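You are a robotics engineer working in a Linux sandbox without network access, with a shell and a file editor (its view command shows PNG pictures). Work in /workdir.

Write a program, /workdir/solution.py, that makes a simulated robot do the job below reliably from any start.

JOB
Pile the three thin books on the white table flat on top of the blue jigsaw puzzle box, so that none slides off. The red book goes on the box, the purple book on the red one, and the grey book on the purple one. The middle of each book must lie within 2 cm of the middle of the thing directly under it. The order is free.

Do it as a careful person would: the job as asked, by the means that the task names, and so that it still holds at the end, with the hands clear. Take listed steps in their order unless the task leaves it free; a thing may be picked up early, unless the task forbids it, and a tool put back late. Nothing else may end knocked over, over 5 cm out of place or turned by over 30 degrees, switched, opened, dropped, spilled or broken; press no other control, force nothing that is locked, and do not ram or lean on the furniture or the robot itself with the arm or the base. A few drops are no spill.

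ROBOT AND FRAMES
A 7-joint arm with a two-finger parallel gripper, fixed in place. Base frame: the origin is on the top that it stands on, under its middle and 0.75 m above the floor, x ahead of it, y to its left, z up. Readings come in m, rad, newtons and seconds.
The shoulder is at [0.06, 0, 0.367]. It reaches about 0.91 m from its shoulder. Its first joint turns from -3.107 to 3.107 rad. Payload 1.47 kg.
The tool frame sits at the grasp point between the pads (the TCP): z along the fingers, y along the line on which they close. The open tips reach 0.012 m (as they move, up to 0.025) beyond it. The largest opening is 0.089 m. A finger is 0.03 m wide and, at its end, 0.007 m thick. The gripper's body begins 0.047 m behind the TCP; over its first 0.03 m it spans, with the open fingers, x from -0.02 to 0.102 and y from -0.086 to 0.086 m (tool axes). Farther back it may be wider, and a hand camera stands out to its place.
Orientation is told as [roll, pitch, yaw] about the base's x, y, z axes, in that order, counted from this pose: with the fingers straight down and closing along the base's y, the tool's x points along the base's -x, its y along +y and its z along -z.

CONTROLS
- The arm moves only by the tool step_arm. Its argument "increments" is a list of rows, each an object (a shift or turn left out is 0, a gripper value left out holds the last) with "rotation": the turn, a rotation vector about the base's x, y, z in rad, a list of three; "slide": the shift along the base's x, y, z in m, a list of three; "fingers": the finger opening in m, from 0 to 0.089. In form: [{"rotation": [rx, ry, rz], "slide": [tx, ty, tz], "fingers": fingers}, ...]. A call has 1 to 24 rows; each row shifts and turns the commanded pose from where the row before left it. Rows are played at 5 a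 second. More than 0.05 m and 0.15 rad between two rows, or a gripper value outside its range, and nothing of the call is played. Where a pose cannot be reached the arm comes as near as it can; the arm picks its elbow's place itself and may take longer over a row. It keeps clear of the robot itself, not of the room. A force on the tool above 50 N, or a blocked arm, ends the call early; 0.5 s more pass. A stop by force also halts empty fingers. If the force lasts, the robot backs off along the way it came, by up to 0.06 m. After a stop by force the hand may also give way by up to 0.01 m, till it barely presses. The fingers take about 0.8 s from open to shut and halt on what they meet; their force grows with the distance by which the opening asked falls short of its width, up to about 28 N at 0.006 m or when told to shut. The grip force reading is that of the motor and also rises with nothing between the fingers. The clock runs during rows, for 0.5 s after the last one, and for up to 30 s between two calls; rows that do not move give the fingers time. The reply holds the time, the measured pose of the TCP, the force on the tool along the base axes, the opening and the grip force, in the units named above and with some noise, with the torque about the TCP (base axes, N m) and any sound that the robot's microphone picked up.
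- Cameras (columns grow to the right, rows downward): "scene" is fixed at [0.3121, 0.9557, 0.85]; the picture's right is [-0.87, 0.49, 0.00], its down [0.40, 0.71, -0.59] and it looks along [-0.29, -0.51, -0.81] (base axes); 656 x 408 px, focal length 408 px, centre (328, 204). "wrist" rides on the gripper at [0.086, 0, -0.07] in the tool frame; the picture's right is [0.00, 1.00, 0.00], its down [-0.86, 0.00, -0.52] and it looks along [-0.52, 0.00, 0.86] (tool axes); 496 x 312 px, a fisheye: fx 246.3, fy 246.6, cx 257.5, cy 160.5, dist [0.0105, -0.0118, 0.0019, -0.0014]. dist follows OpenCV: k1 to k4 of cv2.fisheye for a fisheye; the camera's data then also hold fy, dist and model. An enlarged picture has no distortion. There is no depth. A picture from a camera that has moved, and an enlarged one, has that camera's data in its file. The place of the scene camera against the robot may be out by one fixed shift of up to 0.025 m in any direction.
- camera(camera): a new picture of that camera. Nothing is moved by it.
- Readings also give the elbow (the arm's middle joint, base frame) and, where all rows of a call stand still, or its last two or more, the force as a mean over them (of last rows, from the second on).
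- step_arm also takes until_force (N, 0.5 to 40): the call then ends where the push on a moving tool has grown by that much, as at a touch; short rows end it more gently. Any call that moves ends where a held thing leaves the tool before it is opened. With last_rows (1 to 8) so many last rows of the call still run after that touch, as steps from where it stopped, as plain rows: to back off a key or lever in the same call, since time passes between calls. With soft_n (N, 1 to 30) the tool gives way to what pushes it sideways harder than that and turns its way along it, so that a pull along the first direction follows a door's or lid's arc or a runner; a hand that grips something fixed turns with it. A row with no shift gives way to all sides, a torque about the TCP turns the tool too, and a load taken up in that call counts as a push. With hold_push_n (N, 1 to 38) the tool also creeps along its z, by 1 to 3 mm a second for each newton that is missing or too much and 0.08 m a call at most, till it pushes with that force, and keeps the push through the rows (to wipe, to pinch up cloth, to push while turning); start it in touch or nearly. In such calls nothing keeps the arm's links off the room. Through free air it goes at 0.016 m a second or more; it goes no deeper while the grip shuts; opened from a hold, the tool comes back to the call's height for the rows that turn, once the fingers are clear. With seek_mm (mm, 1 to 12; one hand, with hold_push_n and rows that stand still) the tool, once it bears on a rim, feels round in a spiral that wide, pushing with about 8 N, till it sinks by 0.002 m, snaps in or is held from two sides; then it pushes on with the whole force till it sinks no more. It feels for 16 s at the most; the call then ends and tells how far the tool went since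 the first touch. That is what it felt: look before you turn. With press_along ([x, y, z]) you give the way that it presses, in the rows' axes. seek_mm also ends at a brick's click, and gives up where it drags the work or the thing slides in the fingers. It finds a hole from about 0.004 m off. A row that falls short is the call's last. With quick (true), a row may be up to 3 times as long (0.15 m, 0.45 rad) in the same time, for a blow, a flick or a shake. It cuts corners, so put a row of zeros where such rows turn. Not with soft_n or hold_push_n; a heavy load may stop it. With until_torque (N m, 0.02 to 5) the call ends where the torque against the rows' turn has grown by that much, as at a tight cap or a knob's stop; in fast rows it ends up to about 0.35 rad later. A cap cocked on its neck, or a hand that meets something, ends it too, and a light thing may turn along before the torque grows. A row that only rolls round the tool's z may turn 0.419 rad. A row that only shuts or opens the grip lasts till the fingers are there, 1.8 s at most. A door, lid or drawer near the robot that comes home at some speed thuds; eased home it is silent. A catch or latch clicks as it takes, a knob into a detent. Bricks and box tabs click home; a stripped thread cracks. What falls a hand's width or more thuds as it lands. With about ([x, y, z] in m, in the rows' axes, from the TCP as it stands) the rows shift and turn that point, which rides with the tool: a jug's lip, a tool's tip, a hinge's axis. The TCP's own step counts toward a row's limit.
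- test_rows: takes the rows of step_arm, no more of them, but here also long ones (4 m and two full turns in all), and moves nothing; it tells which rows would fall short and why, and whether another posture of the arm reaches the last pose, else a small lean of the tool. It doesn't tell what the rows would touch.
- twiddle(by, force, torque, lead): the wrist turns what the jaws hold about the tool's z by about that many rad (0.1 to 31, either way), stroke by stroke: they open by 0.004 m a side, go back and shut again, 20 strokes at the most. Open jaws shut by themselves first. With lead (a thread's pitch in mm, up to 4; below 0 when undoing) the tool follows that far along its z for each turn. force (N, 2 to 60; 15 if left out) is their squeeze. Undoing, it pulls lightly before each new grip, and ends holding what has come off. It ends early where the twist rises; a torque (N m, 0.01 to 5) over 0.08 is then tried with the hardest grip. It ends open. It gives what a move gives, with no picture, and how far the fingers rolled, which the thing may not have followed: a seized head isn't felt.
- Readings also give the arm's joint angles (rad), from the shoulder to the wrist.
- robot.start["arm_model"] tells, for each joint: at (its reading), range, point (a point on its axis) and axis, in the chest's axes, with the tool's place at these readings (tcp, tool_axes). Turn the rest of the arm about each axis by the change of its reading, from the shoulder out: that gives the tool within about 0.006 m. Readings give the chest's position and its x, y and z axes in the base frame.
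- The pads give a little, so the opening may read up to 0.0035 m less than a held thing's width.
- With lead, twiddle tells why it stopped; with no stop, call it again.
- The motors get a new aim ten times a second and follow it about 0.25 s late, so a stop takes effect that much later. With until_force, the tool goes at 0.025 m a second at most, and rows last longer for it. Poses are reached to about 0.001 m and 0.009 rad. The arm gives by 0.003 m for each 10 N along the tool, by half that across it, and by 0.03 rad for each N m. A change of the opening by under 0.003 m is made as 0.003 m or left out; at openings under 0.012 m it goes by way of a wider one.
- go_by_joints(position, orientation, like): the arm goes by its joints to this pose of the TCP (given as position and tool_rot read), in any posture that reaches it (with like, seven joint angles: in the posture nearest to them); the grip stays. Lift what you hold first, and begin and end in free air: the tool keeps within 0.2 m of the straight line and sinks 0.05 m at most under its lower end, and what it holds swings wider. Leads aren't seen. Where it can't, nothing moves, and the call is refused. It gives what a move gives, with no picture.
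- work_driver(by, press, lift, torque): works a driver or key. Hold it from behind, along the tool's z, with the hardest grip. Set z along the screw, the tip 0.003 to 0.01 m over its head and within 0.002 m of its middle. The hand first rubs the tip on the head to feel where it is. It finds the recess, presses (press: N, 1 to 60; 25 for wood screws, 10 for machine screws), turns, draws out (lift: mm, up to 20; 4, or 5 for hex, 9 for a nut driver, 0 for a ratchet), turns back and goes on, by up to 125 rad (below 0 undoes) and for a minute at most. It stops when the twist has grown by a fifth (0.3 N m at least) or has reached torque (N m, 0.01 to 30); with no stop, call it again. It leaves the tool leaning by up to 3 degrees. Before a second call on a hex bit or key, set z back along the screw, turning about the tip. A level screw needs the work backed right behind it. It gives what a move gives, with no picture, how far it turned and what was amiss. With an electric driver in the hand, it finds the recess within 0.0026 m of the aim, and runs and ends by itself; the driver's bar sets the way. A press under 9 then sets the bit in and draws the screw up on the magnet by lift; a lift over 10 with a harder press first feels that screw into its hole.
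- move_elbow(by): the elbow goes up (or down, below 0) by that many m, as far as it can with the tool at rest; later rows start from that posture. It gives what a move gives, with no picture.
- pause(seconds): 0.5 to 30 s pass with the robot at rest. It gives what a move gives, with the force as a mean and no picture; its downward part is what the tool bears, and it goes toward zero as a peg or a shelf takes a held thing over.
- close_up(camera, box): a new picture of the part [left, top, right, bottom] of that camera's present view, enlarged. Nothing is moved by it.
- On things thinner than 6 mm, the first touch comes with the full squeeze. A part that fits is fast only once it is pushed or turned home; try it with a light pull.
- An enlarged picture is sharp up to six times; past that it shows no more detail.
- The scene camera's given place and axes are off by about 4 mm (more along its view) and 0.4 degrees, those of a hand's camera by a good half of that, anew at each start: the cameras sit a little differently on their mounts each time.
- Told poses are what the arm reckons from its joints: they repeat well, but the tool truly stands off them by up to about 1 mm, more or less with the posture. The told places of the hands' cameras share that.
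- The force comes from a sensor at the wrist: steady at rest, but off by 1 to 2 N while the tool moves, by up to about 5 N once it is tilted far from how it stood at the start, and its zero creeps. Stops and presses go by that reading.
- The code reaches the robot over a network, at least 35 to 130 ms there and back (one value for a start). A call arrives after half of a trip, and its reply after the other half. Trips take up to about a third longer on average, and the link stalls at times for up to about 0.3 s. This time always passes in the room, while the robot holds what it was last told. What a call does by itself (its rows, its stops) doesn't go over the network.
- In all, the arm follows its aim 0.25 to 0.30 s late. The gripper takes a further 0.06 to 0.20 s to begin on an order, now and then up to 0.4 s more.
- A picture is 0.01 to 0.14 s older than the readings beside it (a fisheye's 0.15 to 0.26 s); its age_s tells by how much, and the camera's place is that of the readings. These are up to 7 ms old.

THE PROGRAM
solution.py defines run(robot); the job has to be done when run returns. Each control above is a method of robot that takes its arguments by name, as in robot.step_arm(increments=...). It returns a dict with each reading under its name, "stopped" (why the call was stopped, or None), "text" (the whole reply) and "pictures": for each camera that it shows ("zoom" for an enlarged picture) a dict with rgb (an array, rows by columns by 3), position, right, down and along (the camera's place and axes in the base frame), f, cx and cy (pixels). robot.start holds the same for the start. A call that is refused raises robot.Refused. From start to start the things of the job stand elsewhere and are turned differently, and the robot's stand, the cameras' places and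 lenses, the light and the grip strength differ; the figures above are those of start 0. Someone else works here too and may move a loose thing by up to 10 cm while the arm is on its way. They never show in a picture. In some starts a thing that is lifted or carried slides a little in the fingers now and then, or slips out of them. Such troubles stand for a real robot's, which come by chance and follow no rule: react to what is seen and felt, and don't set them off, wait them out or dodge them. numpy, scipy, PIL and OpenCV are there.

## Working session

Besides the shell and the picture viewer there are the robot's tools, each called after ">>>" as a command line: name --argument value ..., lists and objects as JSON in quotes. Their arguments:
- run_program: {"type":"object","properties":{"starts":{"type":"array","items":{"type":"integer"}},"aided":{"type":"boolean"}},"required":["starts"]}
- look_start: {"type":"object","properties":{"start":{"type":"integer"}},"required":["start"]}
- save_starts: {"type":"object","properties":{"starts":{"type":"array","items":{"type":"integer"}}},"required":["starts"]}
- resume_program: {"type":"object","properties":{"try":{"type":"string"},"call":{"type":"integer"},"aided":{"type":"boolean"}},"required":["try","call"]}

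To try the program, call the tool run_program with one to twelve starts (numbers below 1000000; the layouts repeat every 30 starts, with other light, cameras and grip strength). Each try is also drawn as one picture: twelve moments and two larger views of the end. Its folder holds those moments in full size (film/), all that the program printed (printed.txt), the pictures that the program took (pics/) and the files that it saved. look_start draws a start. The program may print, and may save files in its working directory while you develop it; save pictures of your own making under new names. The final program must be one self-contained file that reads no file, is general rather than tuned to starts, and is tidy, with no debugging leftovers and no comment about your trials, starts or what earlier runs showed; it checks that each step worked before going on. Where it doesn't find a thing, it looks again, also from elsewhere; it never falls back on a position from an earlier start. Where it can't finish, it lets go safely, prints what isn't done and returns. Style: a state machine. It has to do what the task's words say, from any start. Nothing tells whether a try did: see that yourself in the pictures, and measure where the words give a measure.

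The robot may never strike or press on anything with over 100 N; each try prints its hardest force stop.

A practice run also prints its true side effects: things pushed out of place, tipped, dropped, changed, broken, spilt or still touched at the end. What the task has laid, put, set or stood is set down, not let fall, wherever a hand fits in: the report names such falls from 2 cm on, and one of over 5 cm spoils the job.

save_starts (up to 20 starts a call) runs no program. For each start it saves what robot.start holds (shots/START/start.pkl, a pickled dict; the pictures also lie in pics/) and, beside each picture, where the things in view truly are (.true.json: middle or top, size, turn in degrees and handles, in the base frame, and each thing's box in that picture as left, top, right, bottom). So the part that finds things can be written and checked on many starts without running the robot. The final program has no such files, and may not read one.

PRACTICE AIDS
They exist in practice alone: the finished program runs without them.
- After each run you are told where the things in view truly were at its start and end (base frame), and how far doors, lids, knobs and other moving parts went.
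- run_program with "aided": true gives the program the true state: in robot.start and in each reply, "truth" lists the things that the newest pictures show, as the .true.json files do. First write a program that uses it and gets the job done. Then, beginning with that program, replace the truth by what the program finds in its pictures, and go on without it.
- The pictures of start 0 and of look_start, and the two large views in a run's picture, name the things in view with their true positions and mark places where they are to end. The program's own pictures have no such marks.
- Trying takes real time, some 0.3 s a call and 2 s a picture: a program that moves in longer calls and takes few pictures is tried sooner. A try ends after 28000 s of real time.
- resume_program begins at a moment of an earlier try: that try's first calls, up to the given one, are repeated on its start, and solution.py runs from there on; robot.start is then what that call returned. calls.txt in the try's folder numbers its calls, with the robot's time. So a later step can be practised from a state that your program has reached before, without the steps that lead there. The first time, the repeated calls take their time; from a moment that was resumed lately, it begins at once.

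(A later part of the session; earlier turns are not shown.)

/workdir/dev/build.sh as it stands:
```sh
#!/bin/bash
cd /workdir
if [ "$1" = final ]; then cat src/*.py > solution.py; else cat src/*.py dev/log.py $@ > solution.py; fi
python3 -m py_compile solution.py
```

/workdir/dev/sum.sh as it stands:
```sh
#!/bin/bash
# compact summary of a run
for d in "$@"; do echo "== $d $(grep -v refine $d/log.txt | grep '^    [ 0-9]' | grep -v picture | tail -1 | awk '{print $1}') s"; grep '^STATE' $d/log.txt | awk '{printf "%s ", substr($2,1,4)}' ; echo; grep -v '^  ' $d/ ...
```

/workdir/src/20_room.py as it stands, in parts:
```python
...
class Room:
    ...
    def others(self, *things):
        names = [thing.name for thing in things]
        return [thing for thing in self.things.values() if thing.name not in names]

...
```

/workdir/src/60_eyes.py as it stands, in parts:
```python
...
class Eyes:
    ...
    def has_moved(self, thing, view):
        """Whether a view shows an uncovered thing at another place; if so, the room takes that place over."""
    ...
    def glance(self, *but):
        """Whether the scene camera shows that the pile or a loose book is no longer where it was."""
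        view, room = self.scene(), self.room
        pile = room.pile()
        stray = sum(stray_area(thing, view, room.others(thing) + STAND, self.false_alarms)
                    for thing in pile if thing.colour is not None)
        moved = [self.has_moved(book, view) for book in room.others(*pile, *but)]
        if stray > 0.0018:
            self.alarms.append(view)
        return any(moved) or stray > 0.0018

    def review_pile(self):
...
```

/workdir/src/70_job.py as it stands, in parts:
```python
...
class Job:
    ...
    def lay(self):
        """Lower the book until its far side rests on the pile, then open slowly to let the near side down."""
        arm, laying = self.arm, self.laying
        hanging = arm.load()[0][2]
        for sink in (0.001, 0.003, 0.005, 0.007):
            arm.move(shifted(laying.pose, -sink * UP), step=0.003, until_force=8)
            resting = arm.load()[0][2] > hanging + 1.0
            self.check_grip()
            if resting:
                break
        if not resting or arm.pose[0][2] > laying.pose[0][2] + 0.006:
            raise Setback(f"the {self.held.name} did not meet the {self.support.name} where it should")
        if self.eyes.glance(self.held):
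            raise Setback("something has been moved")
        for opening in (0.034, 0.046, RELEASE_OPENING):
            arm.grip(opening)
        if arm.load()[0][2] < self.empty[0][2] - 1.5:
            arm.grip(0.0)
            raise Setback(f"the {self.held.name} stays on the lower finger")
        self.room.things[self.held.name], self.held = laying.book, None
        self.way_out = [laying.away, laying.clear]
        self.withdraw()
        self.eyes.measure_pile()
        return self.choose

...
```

```bash
cd /workdir && export OMP_NUM_THREADS=1 && python3 - <<'EOF'
def sub(p,*pairs):
    s=open(p).read()
    for a,b in pairs:
        assert s.count(a)==1,(p,a,s.count(a))
        s=s.replace(a,b)
    open(p,'w').write(s)
sub('src/60_eyes.py',('''        moved = [self.has_moved(book, view) for book in room.others(*pile, *but)]
        if stray > 0.0018:
            self.alarms.append(view)
        return any(moved) or stray > 0.0018
''','''        alarms = [view] if stray > 0.001 else []
        self.alarms += alarms
        return any([self.has_moved(book, view) for book in room.others(*pile, *but)] + alarms)
'''))
sub('src/70_job.py',('''        self.way_out = [laying.away, laying.clear]
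''','''        self.eyes.false_alarms = []
        self.way_out = [laying.away, laying.clear]
'''))
EOF
cat > dev/sub.py <<'EOF'
def sub(p,*pairs):
    s=open(p).read()
    for a,b in pairs:
        assert s.count(a)==1,(p,a,s.count(a))
        s=s.replace(a,b)
    open(p,'w').write(s)
EOF
dev/build.sh; (python3 dev/p1.py 0 15 > dev/o1.txt 2>&1 &  python3 dev/p1.py 15 30 > dev/o2.txt 2>&1; wait); cat dev/o1.txt dev/o2.txt | cut -c1-200
```

```text
 0 | ds 0.00 phi 38 c2.5 m25 n13 15.7s | ds 0.00 phi 28 c1.3 m22 n21 11.6s | ds-0.08 phi 48 c0.0 m31 n15 1.7s
 1 | ds-0.02 phi 38 c1.6 m32 n11 1.2s | ds-0.08 phi 15 c0.0 m28 n14 ROOM red 5.2s | ds-0.40 phi 28 c0.0 m30 n14 1.6s
 2 | ds 0.00 phi 28 c1.2 m31 n13 2.1s | ds-0.02 phi-15 c1.2 m28 n15 4.6s | ds-0.20 phi 28 c1.2 m30 n15 4.6s
 3 | ds-0.02 phi 28 c1.3 m31 n14 1.8s | ds 0.00 phi -0 c0.0 m27 n18 1.1s | ds-0.54 phi -0 c0.0 m29 n19 1.6s
 4 | ds-0.04 phi 28 c1.2 m31 n17 15.1s | ds-0.22 phi 38 c2.5 m25 n17 32.5s | ds 0.00 phi 38 c1.2 m31 n23 3.5s
 5 | ds 0.00 phi 38 c1.3 m25 n13 1.3s | ds 0.00 phi 28 c0.0 m28 n21 0.7s | ds-0.22 phi 38 c0.0 m31 n16 0.7s
 6 | ds 0.00 phi 38 c0.5 m32 n15 1.3s | ds 0.00 phi 28 c0.1 m28 n22 0.8s | ds-0.18 phi 38 c0.0 m31 n17 0.6s
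 7 | ds 0.00 phi 28 c0.0 m31 n11 0.5s | ds 0.00 phi-15 c0.0 m28 n14 0.6s | ds-0.42 phi -0 c0.0 m29 n14 0.7s
 8 | ds-0.02 phi 28 c1.2 m31 n14 1.6s | ds 0.00 phi 15 c2.2 m24 n19 6.2s | ds-0.54 phi -0 c0.4 m29 n21 3.4s
 9 | ds-0.02 phi 28 c0.0 m31 n17 0.5s | ds 0.00 phi 15 c0.0 m28 n22 0.6s | ds-0.18 phi 38 c0.0 m31 n20 0.8s
10 | ds 0.00 phi 28 c0.0 m31 n15 0.5s | ds 0.00 phi 15 c0.0 m28 n21 0.6s | ds-0.12 phi 38 c0.0 m31 n17 0.7s
11 | ds 0.00 phi 15 c0.0 m31 n17 0.4s | ds-0.24 phi 15 c0.0 m28 n18 0.5s | ds 0.00 phi -0 c0.0 m29 n21 0.4s
12 | ds 0.00 phi 28 c1.2 m31 n13 1.7s | ds 0.00 phi 48 c2.0 m24 n20 2.5s | ds-0.16 phi 38 c0.4 m31 n20 3.8s
13 | ds 0.00 phi 28 c1.2 m31 n16 1.5s | ds 0.00 phi -0 c1.6 m27 n18 3.3s | ds-0.12 phi 38 c1.2 m31 n18 3.4s
14 | ds-0.02 phi 28 c1.2 m31 n11 1.5s | ds 0.00 phi 15 c2.2 m24 n14 2.8s | ds-0.54 phi -0 c0.4 m29 n16 3.6s
15 | ds 0.00 phi 28 c1.2 m31 n15 2.4s | ds 0.00 phi -0 c0.0 m27 n18 ROOM red 6.2s | ds-0.42 phi -0 c0.0 m29 n19 0.9s
16 | ds 0.00 phi 48 c0.1 m32 n15 2.0s | ds 0.00 phi 28 c0.0 m28 n21 1.1s | ds-0.12 phi 38 c0.0 m31 n16 0.7s
17 | ds 0.00 phi 48 c0.0 m32 n22 2.0s | ds-0.18 phi 38 c0.0 m29 n23 0.6s | ds 0.00 phi 28 c0.0 m30 n24 1.5s
18 | ds-0.04 phi 28 c1.2 m31 n15 1.5s | ds-0.18 phi 38 c0.0 m29 n17 ROOM red 4.4s | ds-0.04 phi -0 c0.0 m29 n20 0.6s
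19 | ds 0.00 phi 28 c0.0 m31 n15 1.4s | ds 0.00 phi 15 c0.0 m28 n21 0.8s | ds-0.22 phi 28 c0.0 m30 n18 1.1s
20 | ds-0.02 phi 28 c1.2 m31 n13 1.8s | ds-0.08 phi-15 c1.6 m28 n25 28.7s | ds-0.18 phi 38 c1.2 m31 n15 3.9s
21 | ds 0.00 phi 28 c0.0 m31 n15 1.4s | ds 0.00 phi-15 c0.0 m28 n15 0.8s | ds-0.42 phi -0 c0.0 m29 n15 1.0s
22 | ds-0.02 phi 28 c0.4 m31 n18 3.4s | ds 0.00 phi 15 c0.0 m28 n23 1.1s | ds-0.54 phi -0 c0.0 m29 n25 2.6s
23 | ds 0.00 phi 28 c0.0 m31 n16 0.6s | ds 0.00 phi-15 c0.0 m28 n23 0.8s | ds-0.42 phi -0 c0.0 m29 n22 0.9s
24 | ds-0.02 phi 28 c0.0 m31 n10 0.5s | ds 0.00 phi 15 c0.0 m28 n15 0.7s | ds-0.18 phi 38 c0.0 m31 n14 0.7s
25 | ds-0.02 phi 28 c0.0 m31 n13 0.5s | ds 0.00 phi 15 c0.0 m28 n17 0.7s | ds-0.18 phi 38 c0.0 m31 n16 0.7s
26 | ds 0.00 phi 38 c0.9 m26 n13 2.0s | ds 0.00 phi 38 c0.0 m29 n20 1.3s | ds-0.12 phi 38 c0.0 m31 n15 0.6s
27 | ds-0.02 phi 28 c1.2 m31 n16 1.6s | ds-0.02 phi -0 c0.0 m27 n20 ROOM red 5.0s | ds-0.54 phi -0 c0.0 m29 n23 1.4s
28 | ds-0.02 phi 28 c0.1 m31 n19 0.5s | ds 0.00 phi 28 c0.0 m28 n25 0.9s | ds-0.18 phi 38 c0.0 m31 n20 0.7s
29 | ds-0.02 phi 28 c0.0 m31 n14 0.6s | ds 0.00 phi 15 c0.0 m28 n18 0.9s | ds-0.18 phi 38 c0.0 m31 n17 0.9s
```

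>>> run_program --starts '[4,12,14,15,16,17,18,19,20,21,22,24]' --aided true

```text
start 4: the program ran to its end; ended at 552 s after 304 calls; force stops 0; side effects: none; picture: runs/014_start4/film.png
truly, at the start (base frame, m): book mountain roads middle [0.55, 0.16, 0.012], turned -90.0 degrees; box of jigsaw puzzle middle [0.553, -0.26, 0.03], turned -124.0 degrees; book garden stories middle [0.8, 0.16, 0.012], turned -90.0 degrees; book desert cooking middle [0.295, 0.16, 0.011], turned -90.0 degrees
truly, at the end (base frame, m): book mountain roads middle [0.557, -0.262, 0.071], turned 141.0 degrees; box of jigsaw puzzle middle [0.553, -0.26, 0.03], turned -124.0 degrees; book garden stories middle [0.561, -0.262, 0.094], turned 133.0 degrees; book desert cooking middle [0.558, -0.266, 0.117], turned 133.0 degrees; lid middle [0.45, -0.52, 0.159], turned 180.0 degrees; paint can middle [0.45, -0.52, 0.079], turned 180.0 degrees; white sample tile middle [0.65, -0.53, 0.02], turned 87.0 degrees; white sample tile middle [0.65, -0.53, 0.012], turned 88.0 degrees; white sample tile middle [0.65, -0.53, 0.004], turned 93.0 degrees
slide: something has been moved
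carry: the red book is not between the fingers
Done: the three books are piled on the box.

start 12: the program ran to its end; ended at 298 s after 198 calls; force stops 0; side effects: none; picture: runs/014_start12/film.png
truly, at the start (base frame, m): book mountain roads middle [0.467, 0.17, 0.012], turned 135.0 degrees; box of jigsaw puzzle middle [0.213, 0.366, 0.03], turned 126.0 degrees; book garden stories middle [0.29, -0.007, 0.012], turned 135.0 degrees; book desert cooking middle [0.647, 0.35, 0.011], turned 135.0 degrees
truly, at the end (base frame, m): book mountain roads middle [0.219, 0.365, 0.071], turned -120.0 degrees; box of jigsaw puzzle middle [0.212, 0.367, 0.03], turned 126.0 degrees; book garden stories middle [0.219, 0.367, 0.094], turned -102.0 degrees; book desert cooking middle [0.217, 0.367, 0.117], turned -102.0 degrees
Done: the three books are piled on the box.

start 14: the program ran to its end; ended at 527 s after 334 calls; force stops 0; side effects: book garden stories is still touched; picture: runs/014_start14/film.png
truly, at the start (base frame, m): book mountain roads middle [0.502, 0.205, 0.012], turned 135.0 degrees; box of jigsaw puzzle middle [0.228, 0.296, 0.03], turned 152.0 degrees; book garden stories middle [0.325, 0.028, 0.012], turned 135.0 degrees; book desert cooking middle [0.682, 0.386, 0.011], turned 135.0 degrees; lid middle [0.092, 0.757, 0.159], turned 45.0 degrees; white sample tile middle [-0.057, 0.622, 0.02], turned -48.0 degrees; white sample tile middle [-0.057, 0.622, 0.012], turned -47.0 degrees; green sample tile middle [-0.149, 0.53, 0.02], turned -47.0 degrees; white sample tile middle [-0.057, 0.622, 0.004], turned -42.0 degrees; green sample tile middle [-0.149, 0.53, 0.012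], turned -42.0 degrees
truly, at the end (base frame, m): book mountain roads middle [0.229, 0.297, 0.071], turned 110.0 degrees; box of jigsaw puzzle middle [0.228, 0.297, 0.03], turned 152.0 degrees; book garden stories middle [0.246, 0.21, 0.095], turned 137.0 degrees; book desert cooking middle [0.682, 0.386, 0.011], turned 135.0 degrees
centre: the fingertips did not meet the purple book
centre: the fingertips did not meet the purple book
centre: the fingertips did not meet the purple book
centre: the fingertips did not meet the purple book
centre: the fingertips did not meet the purple book
centre: the fingertips did not meet the purple book
centre: the fingertips did not meet the purple book
centre: the fingertips did not meet the purple book
centre: the fingertips did not meet the purple book
centre: the fingertips did not meet the purple book
centre: the fingertips did not meet the purple book
centre: the fingertips did not meet the purple book
centre: the fingertips did not meet the purple book
centre: the fingertips did not meet the purple book
centre: the fingertips did not meet the purple book
Not done: the purple book is off the middle of the red book; the grey book does not lie on the purple book.

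start 15: the program ran to its end; ended at 304 s after 202 calls; force stops 0; side effects: none; picture: runs/014_start15/film.png
truly, at the start (base frame, m): book mountain roads middle [0.467, 0.241, 0.012], turned 135.0 degrees; box of jigsaw puzzle middle [0.14, 0.491, 0.03], turned 134.0 degrees; book garden stories middle [0.29, 0.064, 0.012], turned 135.0 degrees; book desert cooking middle [0.647, 0.421, 0.011], turned 135.0 degrees; lid middle [0.056, 0.792, 0.159], turned 45.0 degrees
truly, at the end (base frame, m): book mountain roads middle [0.145, 0.489, 0.071], turned 114.0 degrees; box of jigsaw puzzle middle [0.14, 0.491, 0.03], turned 134.0 degrees; book garden stories middle [0.145, 0.487, 0.094], turned 115.0 degrees; book desert cooking middle [0.147, 0.485, 0.117], turned 115.0 degrees; lid middle [0.056, 0.792, 0.159], turned 45.0 degrees; paint can middle [0.056, 0.792, 0.079], turned 45.0 degrees
Done: the three books are piled on the box.

start 16: the program ran to its end; ended at 274 s after 200 calls; force stops 0; side effects: none; picture: runs/014_start16/film.png
truly, at the start (base frame, m): book mountain roads middle [0.467, 0.17, 0.012], turned 135.0 degrees; box of jigsaw puzzle middle [0.373, 0.477, 0.03], turned 68.0 degrees; book garden stories middle [0.29, -0.007, 0.012], turned 135.0 degrees; book desert cooking middle [0.647, 0.35, 0.011], turned 135.0 degrees
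truly, at the end (base frame, m): book mountain roads middle [0.377, 0.475, 0.071], turned -141.0 degrees; box of jigsaw puzzle middle [0.373, 0.477, 0.03], turned 68.0 degrees; book garden stories middle [0.378, 0.478, 0.094], turned -87.0 degrees; book desert cooking middle [0.381, 0.478, 0.117], turned -87.0 degrees
Done: the three books are piled on the box.

start 17: the program ran to its end; ended at 356 s after 227 calls; force stops 0; side effects: none; picture: runs/014_start17/film.png
truly, at the start (base frame, m): book mountain roads middle [0.55, 0.16, 0.012], turned -90.0 degrees; box of jigsaw puzzle middle [0.264, -0.181, 0.03], turned -116.0 degrees; book garden stories middle [0.8, 0.16, 0.012], turned -90.0 degrees; book desert cooking middle [0.295, 0.16, 0.011], turned -90.0 degrees
truly, at the end (base frame, m): book mountain roads middle [0.268, -0.185, 0.071], turned -48.0 degrees; box of jigsaw puzzle middle [0.264, -0.181, 0.03], turned -116.0 degrees; book garden stories middle [0.267, -0.184, 0.094], turned -51.0 degrees; book desert cooking middle [0.266, -0.179, 0.117], turned -53.0 degrees; hand vacuum power button middle [0.049, -0.423, 0.152], slid to -0.0 (shut 0.0, open 0.002); lid middle [0.45, -0.52, 0.159], turned 180.0 degrees
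truly, parts that move: hand vacuum power button slides from 0 (shut) to 2 (open) mm: -0 at the start, -0 to -0 on the way, -0 at the end
inspect: the arm was stopped: the arm was blocked; the commanded pose is now the measured one
Done: the three books are piled on the box.

start 18: the program ran to its end; ended at 425 s after 286 calls; force stops 0; side effects: none; picture: runs/014_start18/film.png
truly, at the start (base frame, m): book mountain roads middle [0.55, 0.16, 0.012], turned -90.0 degrees; box of jigsaw puzzle middle [0.399, -0.241, 0.03], turned -114.0 degrees; book garden stories middle [0.8, 0.16, 0.012], turned -90.0 degrees; book desert cooking middle [0.295, 0.16, 0.011], turned -90.0 degrees
truly, at the end (base frame, m): book mountain roads middle [0.401, -0.24, 0.071], turned 119.0 degrees; box of jigsaw puzzle middle [0.399, -0.243, 0.03], turned -115.0 degrees; book garden stories middle [0.402, -0.242, 0.094], turned -3.0 degrees; book desert cooking middle [0.401, -0.244, 0.117], turned -3.0 degrees; lid middle [0.45, -0.52, 0.159], turned 180.0 degrees; paint can middle [0.45, -0.52, 0.079], turned 180.0 degrees
truly, parts that move: hand vacuum power button slides from 0 (shut) to 2 (open) mm: -0 at the start, -0 to -0 on the way, -0 at the end
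Done: the three books are piled on the box.

start 19: the program ran to its end; ended at 352 s after 239 calls; force stops 0; side effects: none; picture: runs/014_start19/film.png
truly, at the start (base frame, m): book mountain roads middle [0.467, 0.17, 0.012], turned 135.0 degrees; box of jigsaw puzzle middle [0.405, 0.561, 0.03], turned -13.0 degrees; book garden stories middle [0.29, -0.007, 0.012], turned 135.0 degrees; book desert cooking middle [0.647, 0.35, 0.011], turned 135.0 degrees
truly, at the end (base frame, m): book mountain roads middle [0.406, 0.559, 0.071], turned -129.0 degrees; box of jigsaw puzzle middle [0.405, 0.561, 0.03], turned -13.0 degrees; book garden stories middle [0.408, 0.56, 0.094], turned -167.0 degrees; book desert cooking middle [0.41, 0.562, 0.117], turned -167.0 degrees; lid middle [0.057, 0.721, 0.159], turned 45.0 degrees; hand vacuum power button middle [0.409, 0.936, 0.152], slid to -0.0 (shut 0.0, open 0.002); paint can middle [0.057, 0.721, 0.079], turned 45.0 degrees
truly, parts that move: hand vacuum power button slides from 0 (shut) to 2 (open) mm: -0 at the start, -0 to -0 on the way, -0 at the end
survey: too little of the table's edge is to be seen
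Done: the three books are piled on the box.

start 20: the program ran to its end; ended at 326 s after 208 calls; force stops 0; side effects: none; picture: runs/014_start20/film.png
truly, at the start (base frame, m): book mountain roads middle [0.502, 0.205, 0.012], turned 135.0 degrees; box of jigsaw puzzle middle [0.466, 0.557, 0.03], turned -80.0 degrees; book garden stories middle [0.325, 0.028, 0.012], turned 135.0 degrees; book desert cooking middle [0.682, 0.386, 0.011], turned 135.0 degrees
truly, at the end (base frame, m): book mountain roads middle [0.468, 0.554, 0.071], turned -103.0 degrees; box of jigsaw puzzle middle [0.466, 0.557, 0.03], turned -80.0 degrees; book garden stories middle [0.464, 0.554, 0.094], turned -104.0 degrees; book desert cooking middle [0.467, 0.552, 0.117], turned -104.0 degrees
Done: the three books are piled on the box.

start 21: the program ran to its end; ended at 373 s after 249 calls; force stops 0; side effects: none; picture: runs/014_start21/film.png
truly, at the start (base frame, m): book mountain roads middle [0.467, 0.241, 0.012], turned 135.0 degrees; box of jigsaw puzzle middle [0.163, 0.349, 0.03], turned 50.0 degrees; book garden stories middle [0.29, 0.064, 0.012], turned 135.0 degrees; book desert cooking middle [0.647, 0.421, 0.011], turned 135.0 degrees
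truly, at the end (base frame, m): book mountain roads middle [0.168, 0.346, 0.071], turned -134.0 degrees; box of jigsaw puzzle middle [0.162, 0.35, 0.03], turned 50.0 degrees; book garden stories middle [0.172, 0.349, 0.094], turned -112.0 degrees; book desert cooking middle [0.171, 0.353, 0.117], turned -112.0 degrees
grasp: something has been moved
centre: the fingertips can't slide the red book
centre: the fingertips can't slide the red book
Done: the three books are piled on the box.

start 22: the program ran to its end; ended at 1187 s after 740 calls; force stops 0; side effects: none; picture: runs/014_start22/film.png
truly, at the start (base frame, m): book mountain roads middle [0.502, 0.205, 0.012], turned 135.0 degrees; box of jigsaw puzzle middle [0.396, 0.62, 0.03], turned -38.0 degrees; book garden stories middle [0.325, 0.028, 0.012], turned 135.0 degrees; book desert cooking middle [0.682, 0.386, 0.011], turned 135.0 degrees
truly, at the end (base frame, m): book mountain roads middle [0.397, 0.622, 0.071], turned -127.0 degrees; box of jigsaw puzzle middle [0.396, 0.62, 0.03], turned -38.0 degrees; book garden stories middle [0.535, 0.22, 0.012], turned 120.0 degrees; book desert cooking middle [0.682, 0.386, 0.011], turned 135.0 degrees
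truly, parts that move: hand vacuum power button slides from 0 (shut) to 2 (open) mm: -0 at the start, -0 to -0 on the way, -0 at the end
slide: something has been moved
carry: the purple book is not between the fingers
lay: the purple book stays on the lower finger
lay: the purple book stays on the lower finger
lay: the purple book stays on the lower finger
lay: the purple book stays on the lower finger
lay: the purple book stays on the lower finger
lay: the purple book stays on the lower finger
carry: there is no way to lay the purple book down
lay: the purple book stays on the lower finger
lay: the purple book stays on the lower finger
carry: the purple book is not between the fingers
lay: the purple book stays on the lower finger
lay: the purple book stays on the lower finger
carry: there is no way to lay the purple book down
Not done: the purple book does not lie on the red book; the grey book does not lie on the purple book.

start 24: the program ran to its end; ended at 275 s after 197 calls; force stops 0; side effects: none; picture: runs/014_start24/film.png
truly, at the start (base frame, m): book mountain roads middle [0.502, 0.205, 0.012], turned 135.0 degrees; box of jigsaw puzzle middle [0.324, 0.322, 0.03], turned -131.0 degrees; book garden stories middle [0.325, 0.028, 0.012], turned 135.0 degrees; book desert cooking middle [0.682, 0.385, 0.011], turned 135.0 degrees; white sample tile middle [-0.057, 0.622, 0.02], turned -48.0 degrees; lid middle [0.092, 0.757, 0.159], turned 45.0 degrees; white sample tile middle [-0.057, 0.622, 0.012], turned -47.0 degrees; white sample tile middle [-0.057, 0.622, 0.004], turned -42.0 degrees; green sample tile middle [-0.148, 0.53, 0.02], turned -47.0 degrees; green sample tile middle [-0.148, 0.53, 0.012], turned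 -42.0 degrees; green sample tile middle [-0.148, 0.53, 0.004], turned -47.0 degrees
truly, at the end (base frame, m): book mountain roads middle [0.331, 0.323, 0.071], turned 176.0 degrees; box of jigsaw puzzle middle [0.324, 0.323, 0.03], turned -131.0 degrees; book garden stories middle [0.333, 0.324, 0.094], turned -138.0 degrees; book desert cooking middle [0.335, 0.326, 0.117], turned -138.0 degrees
Done: the three books are piled on the box.
```

```bash
cd /workdir && dev/sum.sh runs/014_start{4,14,17,19,21,22} | cut -c1-900 | uniq -c; awk '/STATE carry 1/{n++} n>=1' runs/014_start14/log.txt | cut -c1-230 | head -75
```

```text
      1 == runs/014_start4 551.5 s
      1 surv loca plan slid reco revi loca plan slid loca plan gras lift carr reco sear revi loca plan slid loca plan slid loca plan slid loca plan gras lift carr lay cent cent loca plan slid loca plan gras lift carr lay cent loca plan slid loca plan gras lift carr lay cent insp let_ 
      1 slide: something has been moved
      1 carry: the red book is not between the fingers
      1 Done: the three books are piled on the box.
      1 == runs/014_start14 527.5 s
      1 surv loca plan slid loca plan gras lift carr lay cent cent loca plan slid loca plan gras lift carr lay cent reco revi cent reco revi cent reco revi cent reco revi cent reco revi cent reco revi cent reco revi cent reco revi cent reco revi cent reco revi cent reco revi cent reco revi cent reco revi cent reco revi cent let_ 
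     15 centre: the fingertips did not meet the purple book
      1 Not done: the purple book is off the middle of the red book; the grey book does not lie on the purple book.
      1 == runs/014_start17 355.3 s
      1 surv loca plan slid loca plan gras lift carr lay cent loca plan slid loca plan gras lift carr lay cent loca plan slid loca plan gras lift carr lay cent insp reco revi insp let_ 
      1 inspect: the arm was stopped: the arm was blocked; the commanded pose is now the measured one
      1 Done: the three books are piled on the box.
      1 == runs/014_start19 352.0 s
      1 surv reco surv loca plan slid loca plan gras lift carr lay cent loca plan slid loca plan gras lift carr lay cent loca plan slid loca plan gras lift carr lay cent insp let_ 
      1 survey: too little of the table's edge is to be seen
      1 Done: the three books are piled on the box.
      1 == runs/014_start21 373.1 s
      1 surv loca plan slid loca plan gras reco revi loca plan slid loca plan gras lift carr lay cent loca plan slid loca plan gras lift carr lay cent loca plan slid loca plan gras lift carr lay cent insp cent reco revi cent reco revi let_ 
      1 grasp: something has been moved
      2 centre: the fingertips can't slide the red book
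      1 Done: the three books are piled on the box.
      1 == runs/014_start22 1186.6 s
      1 surv loca plan slid reco revi loca plan slid loca plan gras lift carr lay cent loca plan slid loca plan gras lift carr reco sear revi loca plan slid loca plan gras lift carr lay reco put_ reco revi loca plan slid loca plan gras lift carr lay reco put_ reco revi loca plan gras lift carr lay reco put_ reco revi loca plan slid loca plan gras lift carr lay reco put_ reco revi loca plan gras lift carr lay reco put_ reco revi loca plan gras lift carr lay reco put_ reco revi loca plan slid loca plan gras lift carr reco put_ reco revi loca plan gras lift carr lay reco put_ reco revi loca plan gras lift carr lay reco put_ reco revi loca plan slid loca plan gras lift carr reco sear revi loca plan slid loca plan gras lift carr lay reco put_ reco revi loca plan gras lift carr lay reco put_ reco revi loca plan gras lift carr let_ put_ 
      1 slide: something has been moved
      1 carry: the purple book is not between the fingers
      6 lay: the purple book stays on the lower finger
      1 carry: there is no way to lay the purple book down
      2 lay: the purple book stays on the lower finger
      1 carry: the purple book is not between the fingers
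      2 lay: the purple book stays on the lower finger
      1 carry: there is no way to lay the purple book down
      1 Not done: the purple book does not lie on the red book; the grey book does not lie on the purple book.
STATE carry 1
    185.7 step_arm {'n': 10} p[0.3036, -0.0739, 0.1609] r[1.562, 0.003, 1.035] F[0.4, -0.2, -4.5] M[-0.24, -0.08, 0.07] w0.0229 g28 q[-0.31, 0.93, -0.13, 1.72, 0.17, 2.07, 1.56] 
    188.3 step_arm {'n': 10} p[0.2636, 0.0894, 0.1605] r[1.51, 0.023, 0.919] F[0.7, -0.1, -4.2] M[-0.28, -0.09, 0.1] w0.0229 g28 q[-0.14, 0.69, -0.02, 2.17, 0.5, 1.76, 1.71] 
    190.1 step_arm {'n': 6} p[0.2478, 0.1568, 0.1309] r[1.487, 0.023, 0.882] F[0.9, -0.1, -3.8] M[-0.32, -0.11, 0.1] w0.0229 g28 q[-0.05, 0.73, 0.04, 2.25, 0.66, 1.6, 1.72] 
      picture 34 scene [('red', [0.23, 0.296, 0.071], 90), ('jig', [0.228, 0.297, 0.03], 0), ('pur', [0.23, 0.227, 0.125], 90), ('gre', [0.682, 0.386, 0.011], 90)]
        refine gre span 0.006 -> [0.682 0.388 0.011] 45.3 score 0.68 moved 1
        refine gre span 0.025 -> [0.682 0.388 0.011] 45.6 score 0.68 moved 1
        refine gre span 0.025 -> [0.623 0.326 0.011] 44.6 score 0.37 moved 6
        refine gre span 0.025 -> [0.75  0.452 0.011] 44.6 score 0.00 moved 2
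        refine gre span 0.025 -> [0.596 0.335 0.011] 5.5 score 0.00 moved 21
        refine gre span 0.025 -> [0.624 0.496 0.011] 15.0 score 0.02 moved 2
  END carry cpu 0.8 red[0.23  0.294 0.072] 47 err[ 0 -2  1] pur[0.236 0.226 0.125] 36 err[ 6 -1  0] jig[0.227 0.299 0.03 ] -28 err[-1  2  0] gre[0.682 0.387 0.011] 45 err[0 1 0]
STATE lay 1
    191.7 pause {} p[0.2475, 0.1567, 0.1312] r[1.489, 0.023, 0.882] F[0.8, -0.2, -3.9] M[-0.31, -0.1, 0.1] w0.0229 g28 q[-0.05, 0.72, 0.04, 2.25, 0.66, 1.6, 1.72] 
    193.9 step_arm {'until_force': 8, 'n': 9} p[0.2479, 0.155, 0.1146] r[1.527, 0.035, 0.876] F[0.9, -0.2, -2.7] M[-0.2, 0.1, 0.1] w0.0232 g28 q[-0.06, 0.81, 0.04, 2.2, 0.66, 1.61, 1.71] STOP stopped in row 8: the force on the too
    195.0 pause {} p[0.2478, 0.155, 0.1147] r[1.527, 0.035, 0.876] F[1.1, -0.2, -3.0] M[-0.22, 0.06, 0.09] w0.0232 g28 q[-0.06, 0.81, 0.04, 2.2, 0.66, 1.61, 1.71] 
    196.3 step_arm {'until_force': 8, 'n': 4} p[0.2481, 0.1551, 0.1126] r[1.539, 0.04, 0.878] F[0.6, 0.0, -2.9] M[-0.18, 0.11, 0.11] w0.0232 g28 q[-0.06, 0.83, 0.04, 2.18, 0.66, 1.62, 1.71] STOP stopped in row 4: the force on the 
    197.4 pause {} p[0.2481, 0.1551, 0.1126] r[1.539, 0.04, 0.878] F[0.5, 0.0, -2.9] M[-0.19, 0.1, 0.1] w0.0232 g28 q[-0.06, 0.83, 0.04, 2.18, 0.66, 1.62, 1.71] 
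    198.6 step_arm {'until_force': 8, 'n': 4} p[0.2482, 0.155, 0.1108] r[1.553, 0.044, 0.88] F[0.9, 0.3, -2.5] M[-0.22, 0.09, 0.18] w0.0232 g27 q[-0.06, 0.85, 0.04, 2.17, 0.66, 1.63, 1.71] STOP stopped in row 3: the force on the t
    199.7 pause {} p[0.2482, 0.155, 0.1109] r[1.553, 0.044, 0.88] F[1.0, 0.4, -2.9] M[-0.2, 0.07, 0.16] w0.0232 g28 q[-0.06, 0.85, 0.04, 2.17, 0.66, 1.63, 1.71] 
    200.9 step_arm {'until_force': 8, 'n': 4} p[0.2483, 0.155, 0.1094] r[1.564, 0.045, 0.882] F[0.6, 0.0, -2.7] M[-0.18, 0.11, 0.09] w0.0232 g28 q[-0.06, 0.86, 0.04, 2.16, 0.65, 1.64, 1.72] STOP stopped in row 3: the force on the 
    201.9 pause {} p[0.2482, 0.155, 0.1094] r[1.564, 0.046, 0.88] F[0.7, -0.1, -2.8] M[-0.18, 0.11, 0.08] w0.0232 g28 q[-0.07, 0.86, 0.04, 2.16, 0.65, 1.64, 1.72] 
      picture 35 scene [('red', [0.23, 0.296, 0.071], 90), ('jig', [0.228, 0.297, 0.03], 0), ('pur', [0.231, 0.225, 0.107], 87), ('gre', [0.682, 0.386, 0.011], 90)]
        refine gre span 0.006 -> [0.682 0.388 0.011] 45.3 score 0.67 moved 1
        refine gre span 0.025 -> [0.682 0.388 0.011] 45.3 score 0.67 moved 1
    203.6 step_arm {'n': 1} p[0.2481, 0.1552, 0.1089] r[1.562, 0.045, 0.881] F[0.4, 0.6, -1.2] M[0.05, 0.04, 0.12] w0.0339 g1 q[-0.06, 0.86, 0.04, 2.16, 0.65, 1.63, 1.71] 
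    204.6 step_arm {'n': 1} p[0.2481, 0.1552, 0.1096] r[1.562, 0.045, 0.881] F[0.1, 0.1, -0.5] M[0.02, 0.0, 0.09] w0.0461 g0 q[-0.06, 0.86, 0.04, 2.17, 0.65, 1.63, 1.71] 
    205.6 step_arm {'n': 1} p[0.2481, 0.1553, 0.1094] r[1.562, 0.045, 0.881] F[0.2, 0.2, -0.6] M[0.03, 0.01, 0.08] w0.0580 g0 q[-0.06, 0.86, 0.04, 2.16, 0.65, 1.63, 1.71] 
    206.7 pause {} p[0.2481, 0.1553, 0.1094] r[1.562, 0.045, 0.881] F[0.3, 0.2, -0.6] M[0.02, 0.01, 0.09] w0.0580 g0 q[-0.06, 0.86, 0.04, 2.17, 0.65, 1.63, 1.71] 
    208.1 step_arm {'n': 4} p[0.2746, 0.1177, 0.1059] r[1.49, 0.026, 0.874] F[0.5, -0.5, 0.4] M[-0.01, -0.02, 0.05] w0.0580 g0 q[-0.1, 0.85, -0.01, 2.1, 0.59, 1.66, 1.7] 
    210.1 step_arm {'n': 7} p[0.2743, 0.1185, 0.1962] r[1.49, 0.028, 0.873] F[0.4, 0.0, -0.3] M[0.04, 0.03, 0.09] w0.0580 g0 q[-0.1, 0.57, -0.02, 2.22, 0.6, 1.79, 1.78] 
    211.8 go_by_joints {'dq': 0.04} p[0.2224, 0.1457, 0.2159] r[0.792, 0.239, 1.813] F[0.1, 0.1, 0.2] M[-0.04, -0.02, 0.03] w0.0580 g0 q[0.61, 0.05, 0.01, 2.41, 0.1, 1.5, 1.99] 
    213.4 go_by_joints {'dq': 0.06} p[0.1928, 0.2589, 0.29] r[-0.004, 0.37, 2.478] F[0.7, 0.0, 0.1] M[-0.02, 0.09, -0.02] w0.0580 g0 q[1.33, -0.47, 0.01, 2.6, -0.36, 1.19, 2.17] 
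    214.4 pause {} p[0.1932, 0.2585, 0.2898] r[-0.002, 0.368, 2.477] F[0.8, 0.1, -0.1] M[-0.03, 0.11, -0.03] w0.0580 g0 q[1.33, -0.47, 0.01, 2.6, -0.35, 1.19, 2.17] 
      picture 36 wrist [('red', [0.23, 0.296, 0.072], 90), ('jig', [0.228, 0.296, 0.03], 0), ('pur', [0.238, 0.217, 0.098], 87), ('gre', [0.682, 0.386, 0.011], 90)]
        refine pur span 0.025 -> [0.238 0.22  0.094] 35.4 score 0.75 moved 4
        refine red span 0.006 -> [0.229 0.298 0.072] 46.4 score 0.69 moved 3
        refine jig span 0.006 -> [0.228 0.299 0.03 ] -27.9 score 0.48 moved 1
  END lay cpu 0.7 red[0.23  0.3   0.072] 45 err[ 0  4 -1] pur[0.238 0.22  0.094] 35 err[ 0  3 -4] jig[0.227 0.299 0.03 ] -28 err[-1  3  0] gre[0.682 0.387 0.011] 45 err[0 1 0]
STATE centre 1
    217.1 go_by_joints {'dq': 0.01} p[0.1416, 0.3777, 0.2658] r[-0.199, -0.119, -3.098] F[0.5, 0.0, 0.2] M[0.0, 0.08, 0.03] w0.0580 g0 q[0.9, -0.32, 0.38, 2.57, 0.43, 0.76, 0.94] 
    219.2 go_by_joints {'dq': 0.02} p[0.2284, 0.4407, 0.2636] r[-0.591, 0.234, -2.779] F[0.3, -0.2, -0.1] M[0.03, 0.06, 0.04] w0.0580 g0 q[0.46, -0.16, 0.76, 2.53, 1.24, 0.34, -0.31] 
    221.4 go_by_joints {'dq': 0.08} p[0.3146, 0.3577, 0.2183] r[-0.248, 0.567, -2.571] F[0.8, -0.1, 0.0] M[0.01, 0.12, 0.07] w0.0580 g0 q[0.12, -0.02, 1.04, 2.52, 1.95, -0.08, -1.46] 
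    223.5 go_by_joints {'dq': 0.1} p[0.2284, 0.2498, 0.1826] r[-0.002, 0.176, -2.163] F[0.2, -0.1, -0.2] M[0.0, 0.04, 0.01] w0.0580 g0 q[-0.43, 0.19, 1.56, 2.47, 2.72, -0.53, -2.66] 
    225.1 step_arm {'n': 1} p[0.2286, 0.2498, 0.1826] r[-0.002, 0.174, -2.163] F[0.3, 0.0, 0.0] M[0.0, 0.04, 0.01] w0.0000 g22 q[-0.43, 0.19, 1.56, 2.47, 2.72, -0.53, -2.66] 
    228.0 step_arm {'until_force': 4, 'n': 15} p[0.2283, 0.2492, 0.1441] r[-0.003, 0.173, -2.163] F[0.0, -0.3, 1.1] M[-0.03, 0.08, 0.01] w0.0000 g22 q[-0.09, 0.27, 1.28, 2.54, 2.44, -0.44, -2.34] STOP stopped in row 12: the force 
  END centre cpu 0.1 red[0.23  0.3   0.072] 45 err[ 0  4 -1] pur[0.238 0.22  0.094] 35 err[ 0  3 -4] jig[0.227 0.299 0.03 ] -28 err[-1  3  0] gre[0.682 0.387 0.011] 45 err[0 1 0]
centre: the fingertips did not meet the purple book
STATE recover 1
    229.2 step_arm {'n': 3} p[0.2291, 0.2497, 0.1823] r[0.004, 0.18, -2.154] F[0.5, -0.1, -0.1] M[0.01, 0.07, 0.02] w0.0000 g22 q[-0.46, 0.27, 1.64, 2.5, 2.54, -0.56, -2.47] 
  END recover cpu 0.0 red[0.23  0.3   0.072] 45 err[ 0  4 -1] pur[0.238 0.22  0.094] 35 err[ 0  3 -4] jig[0.227 0.299 0.03 ] -28 err[-1  3  0] gre[0.682 0.387 0.011] 45 err[0 1 0]
STATE review 1
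      picture 37 scene [('red', [0.23, 0.296, 0.072], 90), ('jig', [0.228, 0.296, 0.03], 0), ('pur', [0.239, 0.217, 0.098], 87), ('gre', [0.682, 0.386, 0.011], 90)]
        refine gre span 0.006 -> [0.682 0.388 0.011] 45.3 score 0.67 moved 1
        refine gre span 0.025 -> [0.682 0.388 0.011] 45.6 score 0.67 moved 1
        refine gre span 0.025 -> [0.756 0.459 0.011] 45.8 score 0.00 moved 12
        refine gre span 0.025 -> [0.621 0.49  0.011] 9.4 score 0.00 moved 7
    231.4 go_by_joints {'dq': 0.07} p[0.3704, 0.3157, 0.2034] r[0.312, 0.525, -1.559] F[0.6, 0.1, 0.2] M[-0.02, 0.1, 0.04] w0.0000 g22 q[-0.1, 0.02, 1.04, 2.54, 1.8, 0.03, -2.36] 
    233.0 go_by_joints {'dq': 0.01} p[0.3573, 0.3178, 0.2607] r[0.359, 0.486, -0.944] F[0.5, -0.3, 0.1] M[0.04, 0.08, 0.05] w0.0000 g22 q[0.12, -0.23, 0.57, 2.57, 1.1, 0.62, -2.28] 
    234.6 go_by_joints {'dq': 0.02} p[0.2802, 0.1855, 0.2894] r[0.0, 0.366, -0.681] F[0.4, -0.2, 0.4] M[0.01, 0.06, 0.02] w0.0000 g22 q[0.42, -0.48, 0.03, 2.61, 0.37, 1.2, -2.18] 
    235.7 pause {} p[0.2803, 0.1858, 0.2893] r[-0.002, 0.366, -0.681] F[0.3, -0.1, 0.3] M[-0.01, 0.04, 0.03] w0.0000 g22 q[0.42, -0.48, 0.03, 2.61, 0.37, 1.2, -2.18] 
      picture 38 wrist [('red', [0.23, 0.296, 0.072], 90), ('jig', [0.228, 0.296, 0.03], 0), ('pur', [0.24, 0.216, 0.098], 87), ('gre', [0.682, 0.386, 0.011], 90)]
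        refine pur span 0.025 -> [0.239 0.215 0.094] 34.6 score 0.63 moved 5
        refine pur span 0.025 -> [0.239 0.215 0.094] 34.7 score 0.64 moved 2
        refine pur span 0.025 -> [0.285 0.207 0.094] 123.0 score 0.26 moved 3
        refine pur span 0.025 -> [0.188 0.219 0.094] -52.5 score 0.20 moved 6
        refine red span 0.006 -> [0.229 0.293 0.072] 46.1 score 0.75 moved 7
        refine jig span 0.006 -> [0.227 0.294 0.03 ] -27.8 score 0.42 moved 4
  END review cpu 1.0 red[0.229 0.293 0.072] 46 err[-1 -3 -1] pur[0.239 0.215 0.094] 35 err[-1 -1 -4] jig[0.227 0.299 0.03 ] -28 err[-1  3  0] gre[0.682 0.387 0.011] 45 err[0 1 0]
STATE centre 1
    238.0 go_by_joints {'dq': 0.02} p[0.3708, 0.3298, 0.3106] r[0.419, 0.621, -1.047] F[0.5, -0.5, 0.0] M[0.07, 0.08, 0.07] w0.0000 g22 q[0.34, -0.29, 0.33, 2.55, 1.18, 0.62, -2.2] 
    239.7 go_by_joints {'dq': 0.01} p[0.4006, 0.3124, 0.2597] r[0.234, 0.717, -1.923] F[1.0, -0.5, 0.2] M[0.05, 0.13, 0.12] w0.0000 g22 q[0.22, -0.12, 0.67, 2.5, 2.01, 0.04, -2.21] 
    241.4 go_by_joints {'dq': 0.03} p[0.234, 0.2408, 0.1828] r[0.005, 0.174, -2.698] F[0.4, -0.1, -0.2] M[0.01, 0.06, 0.02] w0.0000 g22 q[0.1, 0.07, 1.02, 2.45, 2.81, -0.54, -2.19] 
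    242.2 step_arm {'n': 1} p[0.2345, 0.2409, 0.1828] r[0.004, 0.173, -2.697] F[0.3, 0.0, -0.1] M[0.0, 0.05, 0.01] w0.0000 g22 q[0.1, 0.07, 1.02, 2.45, 2.81, -0.55, -2.2] 
    245.3 step_arm {'until_force': 4, 'n': 15} p[0.2338, 0.2415, 0.1428] r[-0.005, 0.173, -2.697] F[0.2, -0.3, 1.2] M[0.03, 0.07, 0.02] w0.0000 g22 q[0.29, 0.19, 0.91, 2.52, 2.51, -0.45, -1.84] STOP stopped in row 12: the force on
```

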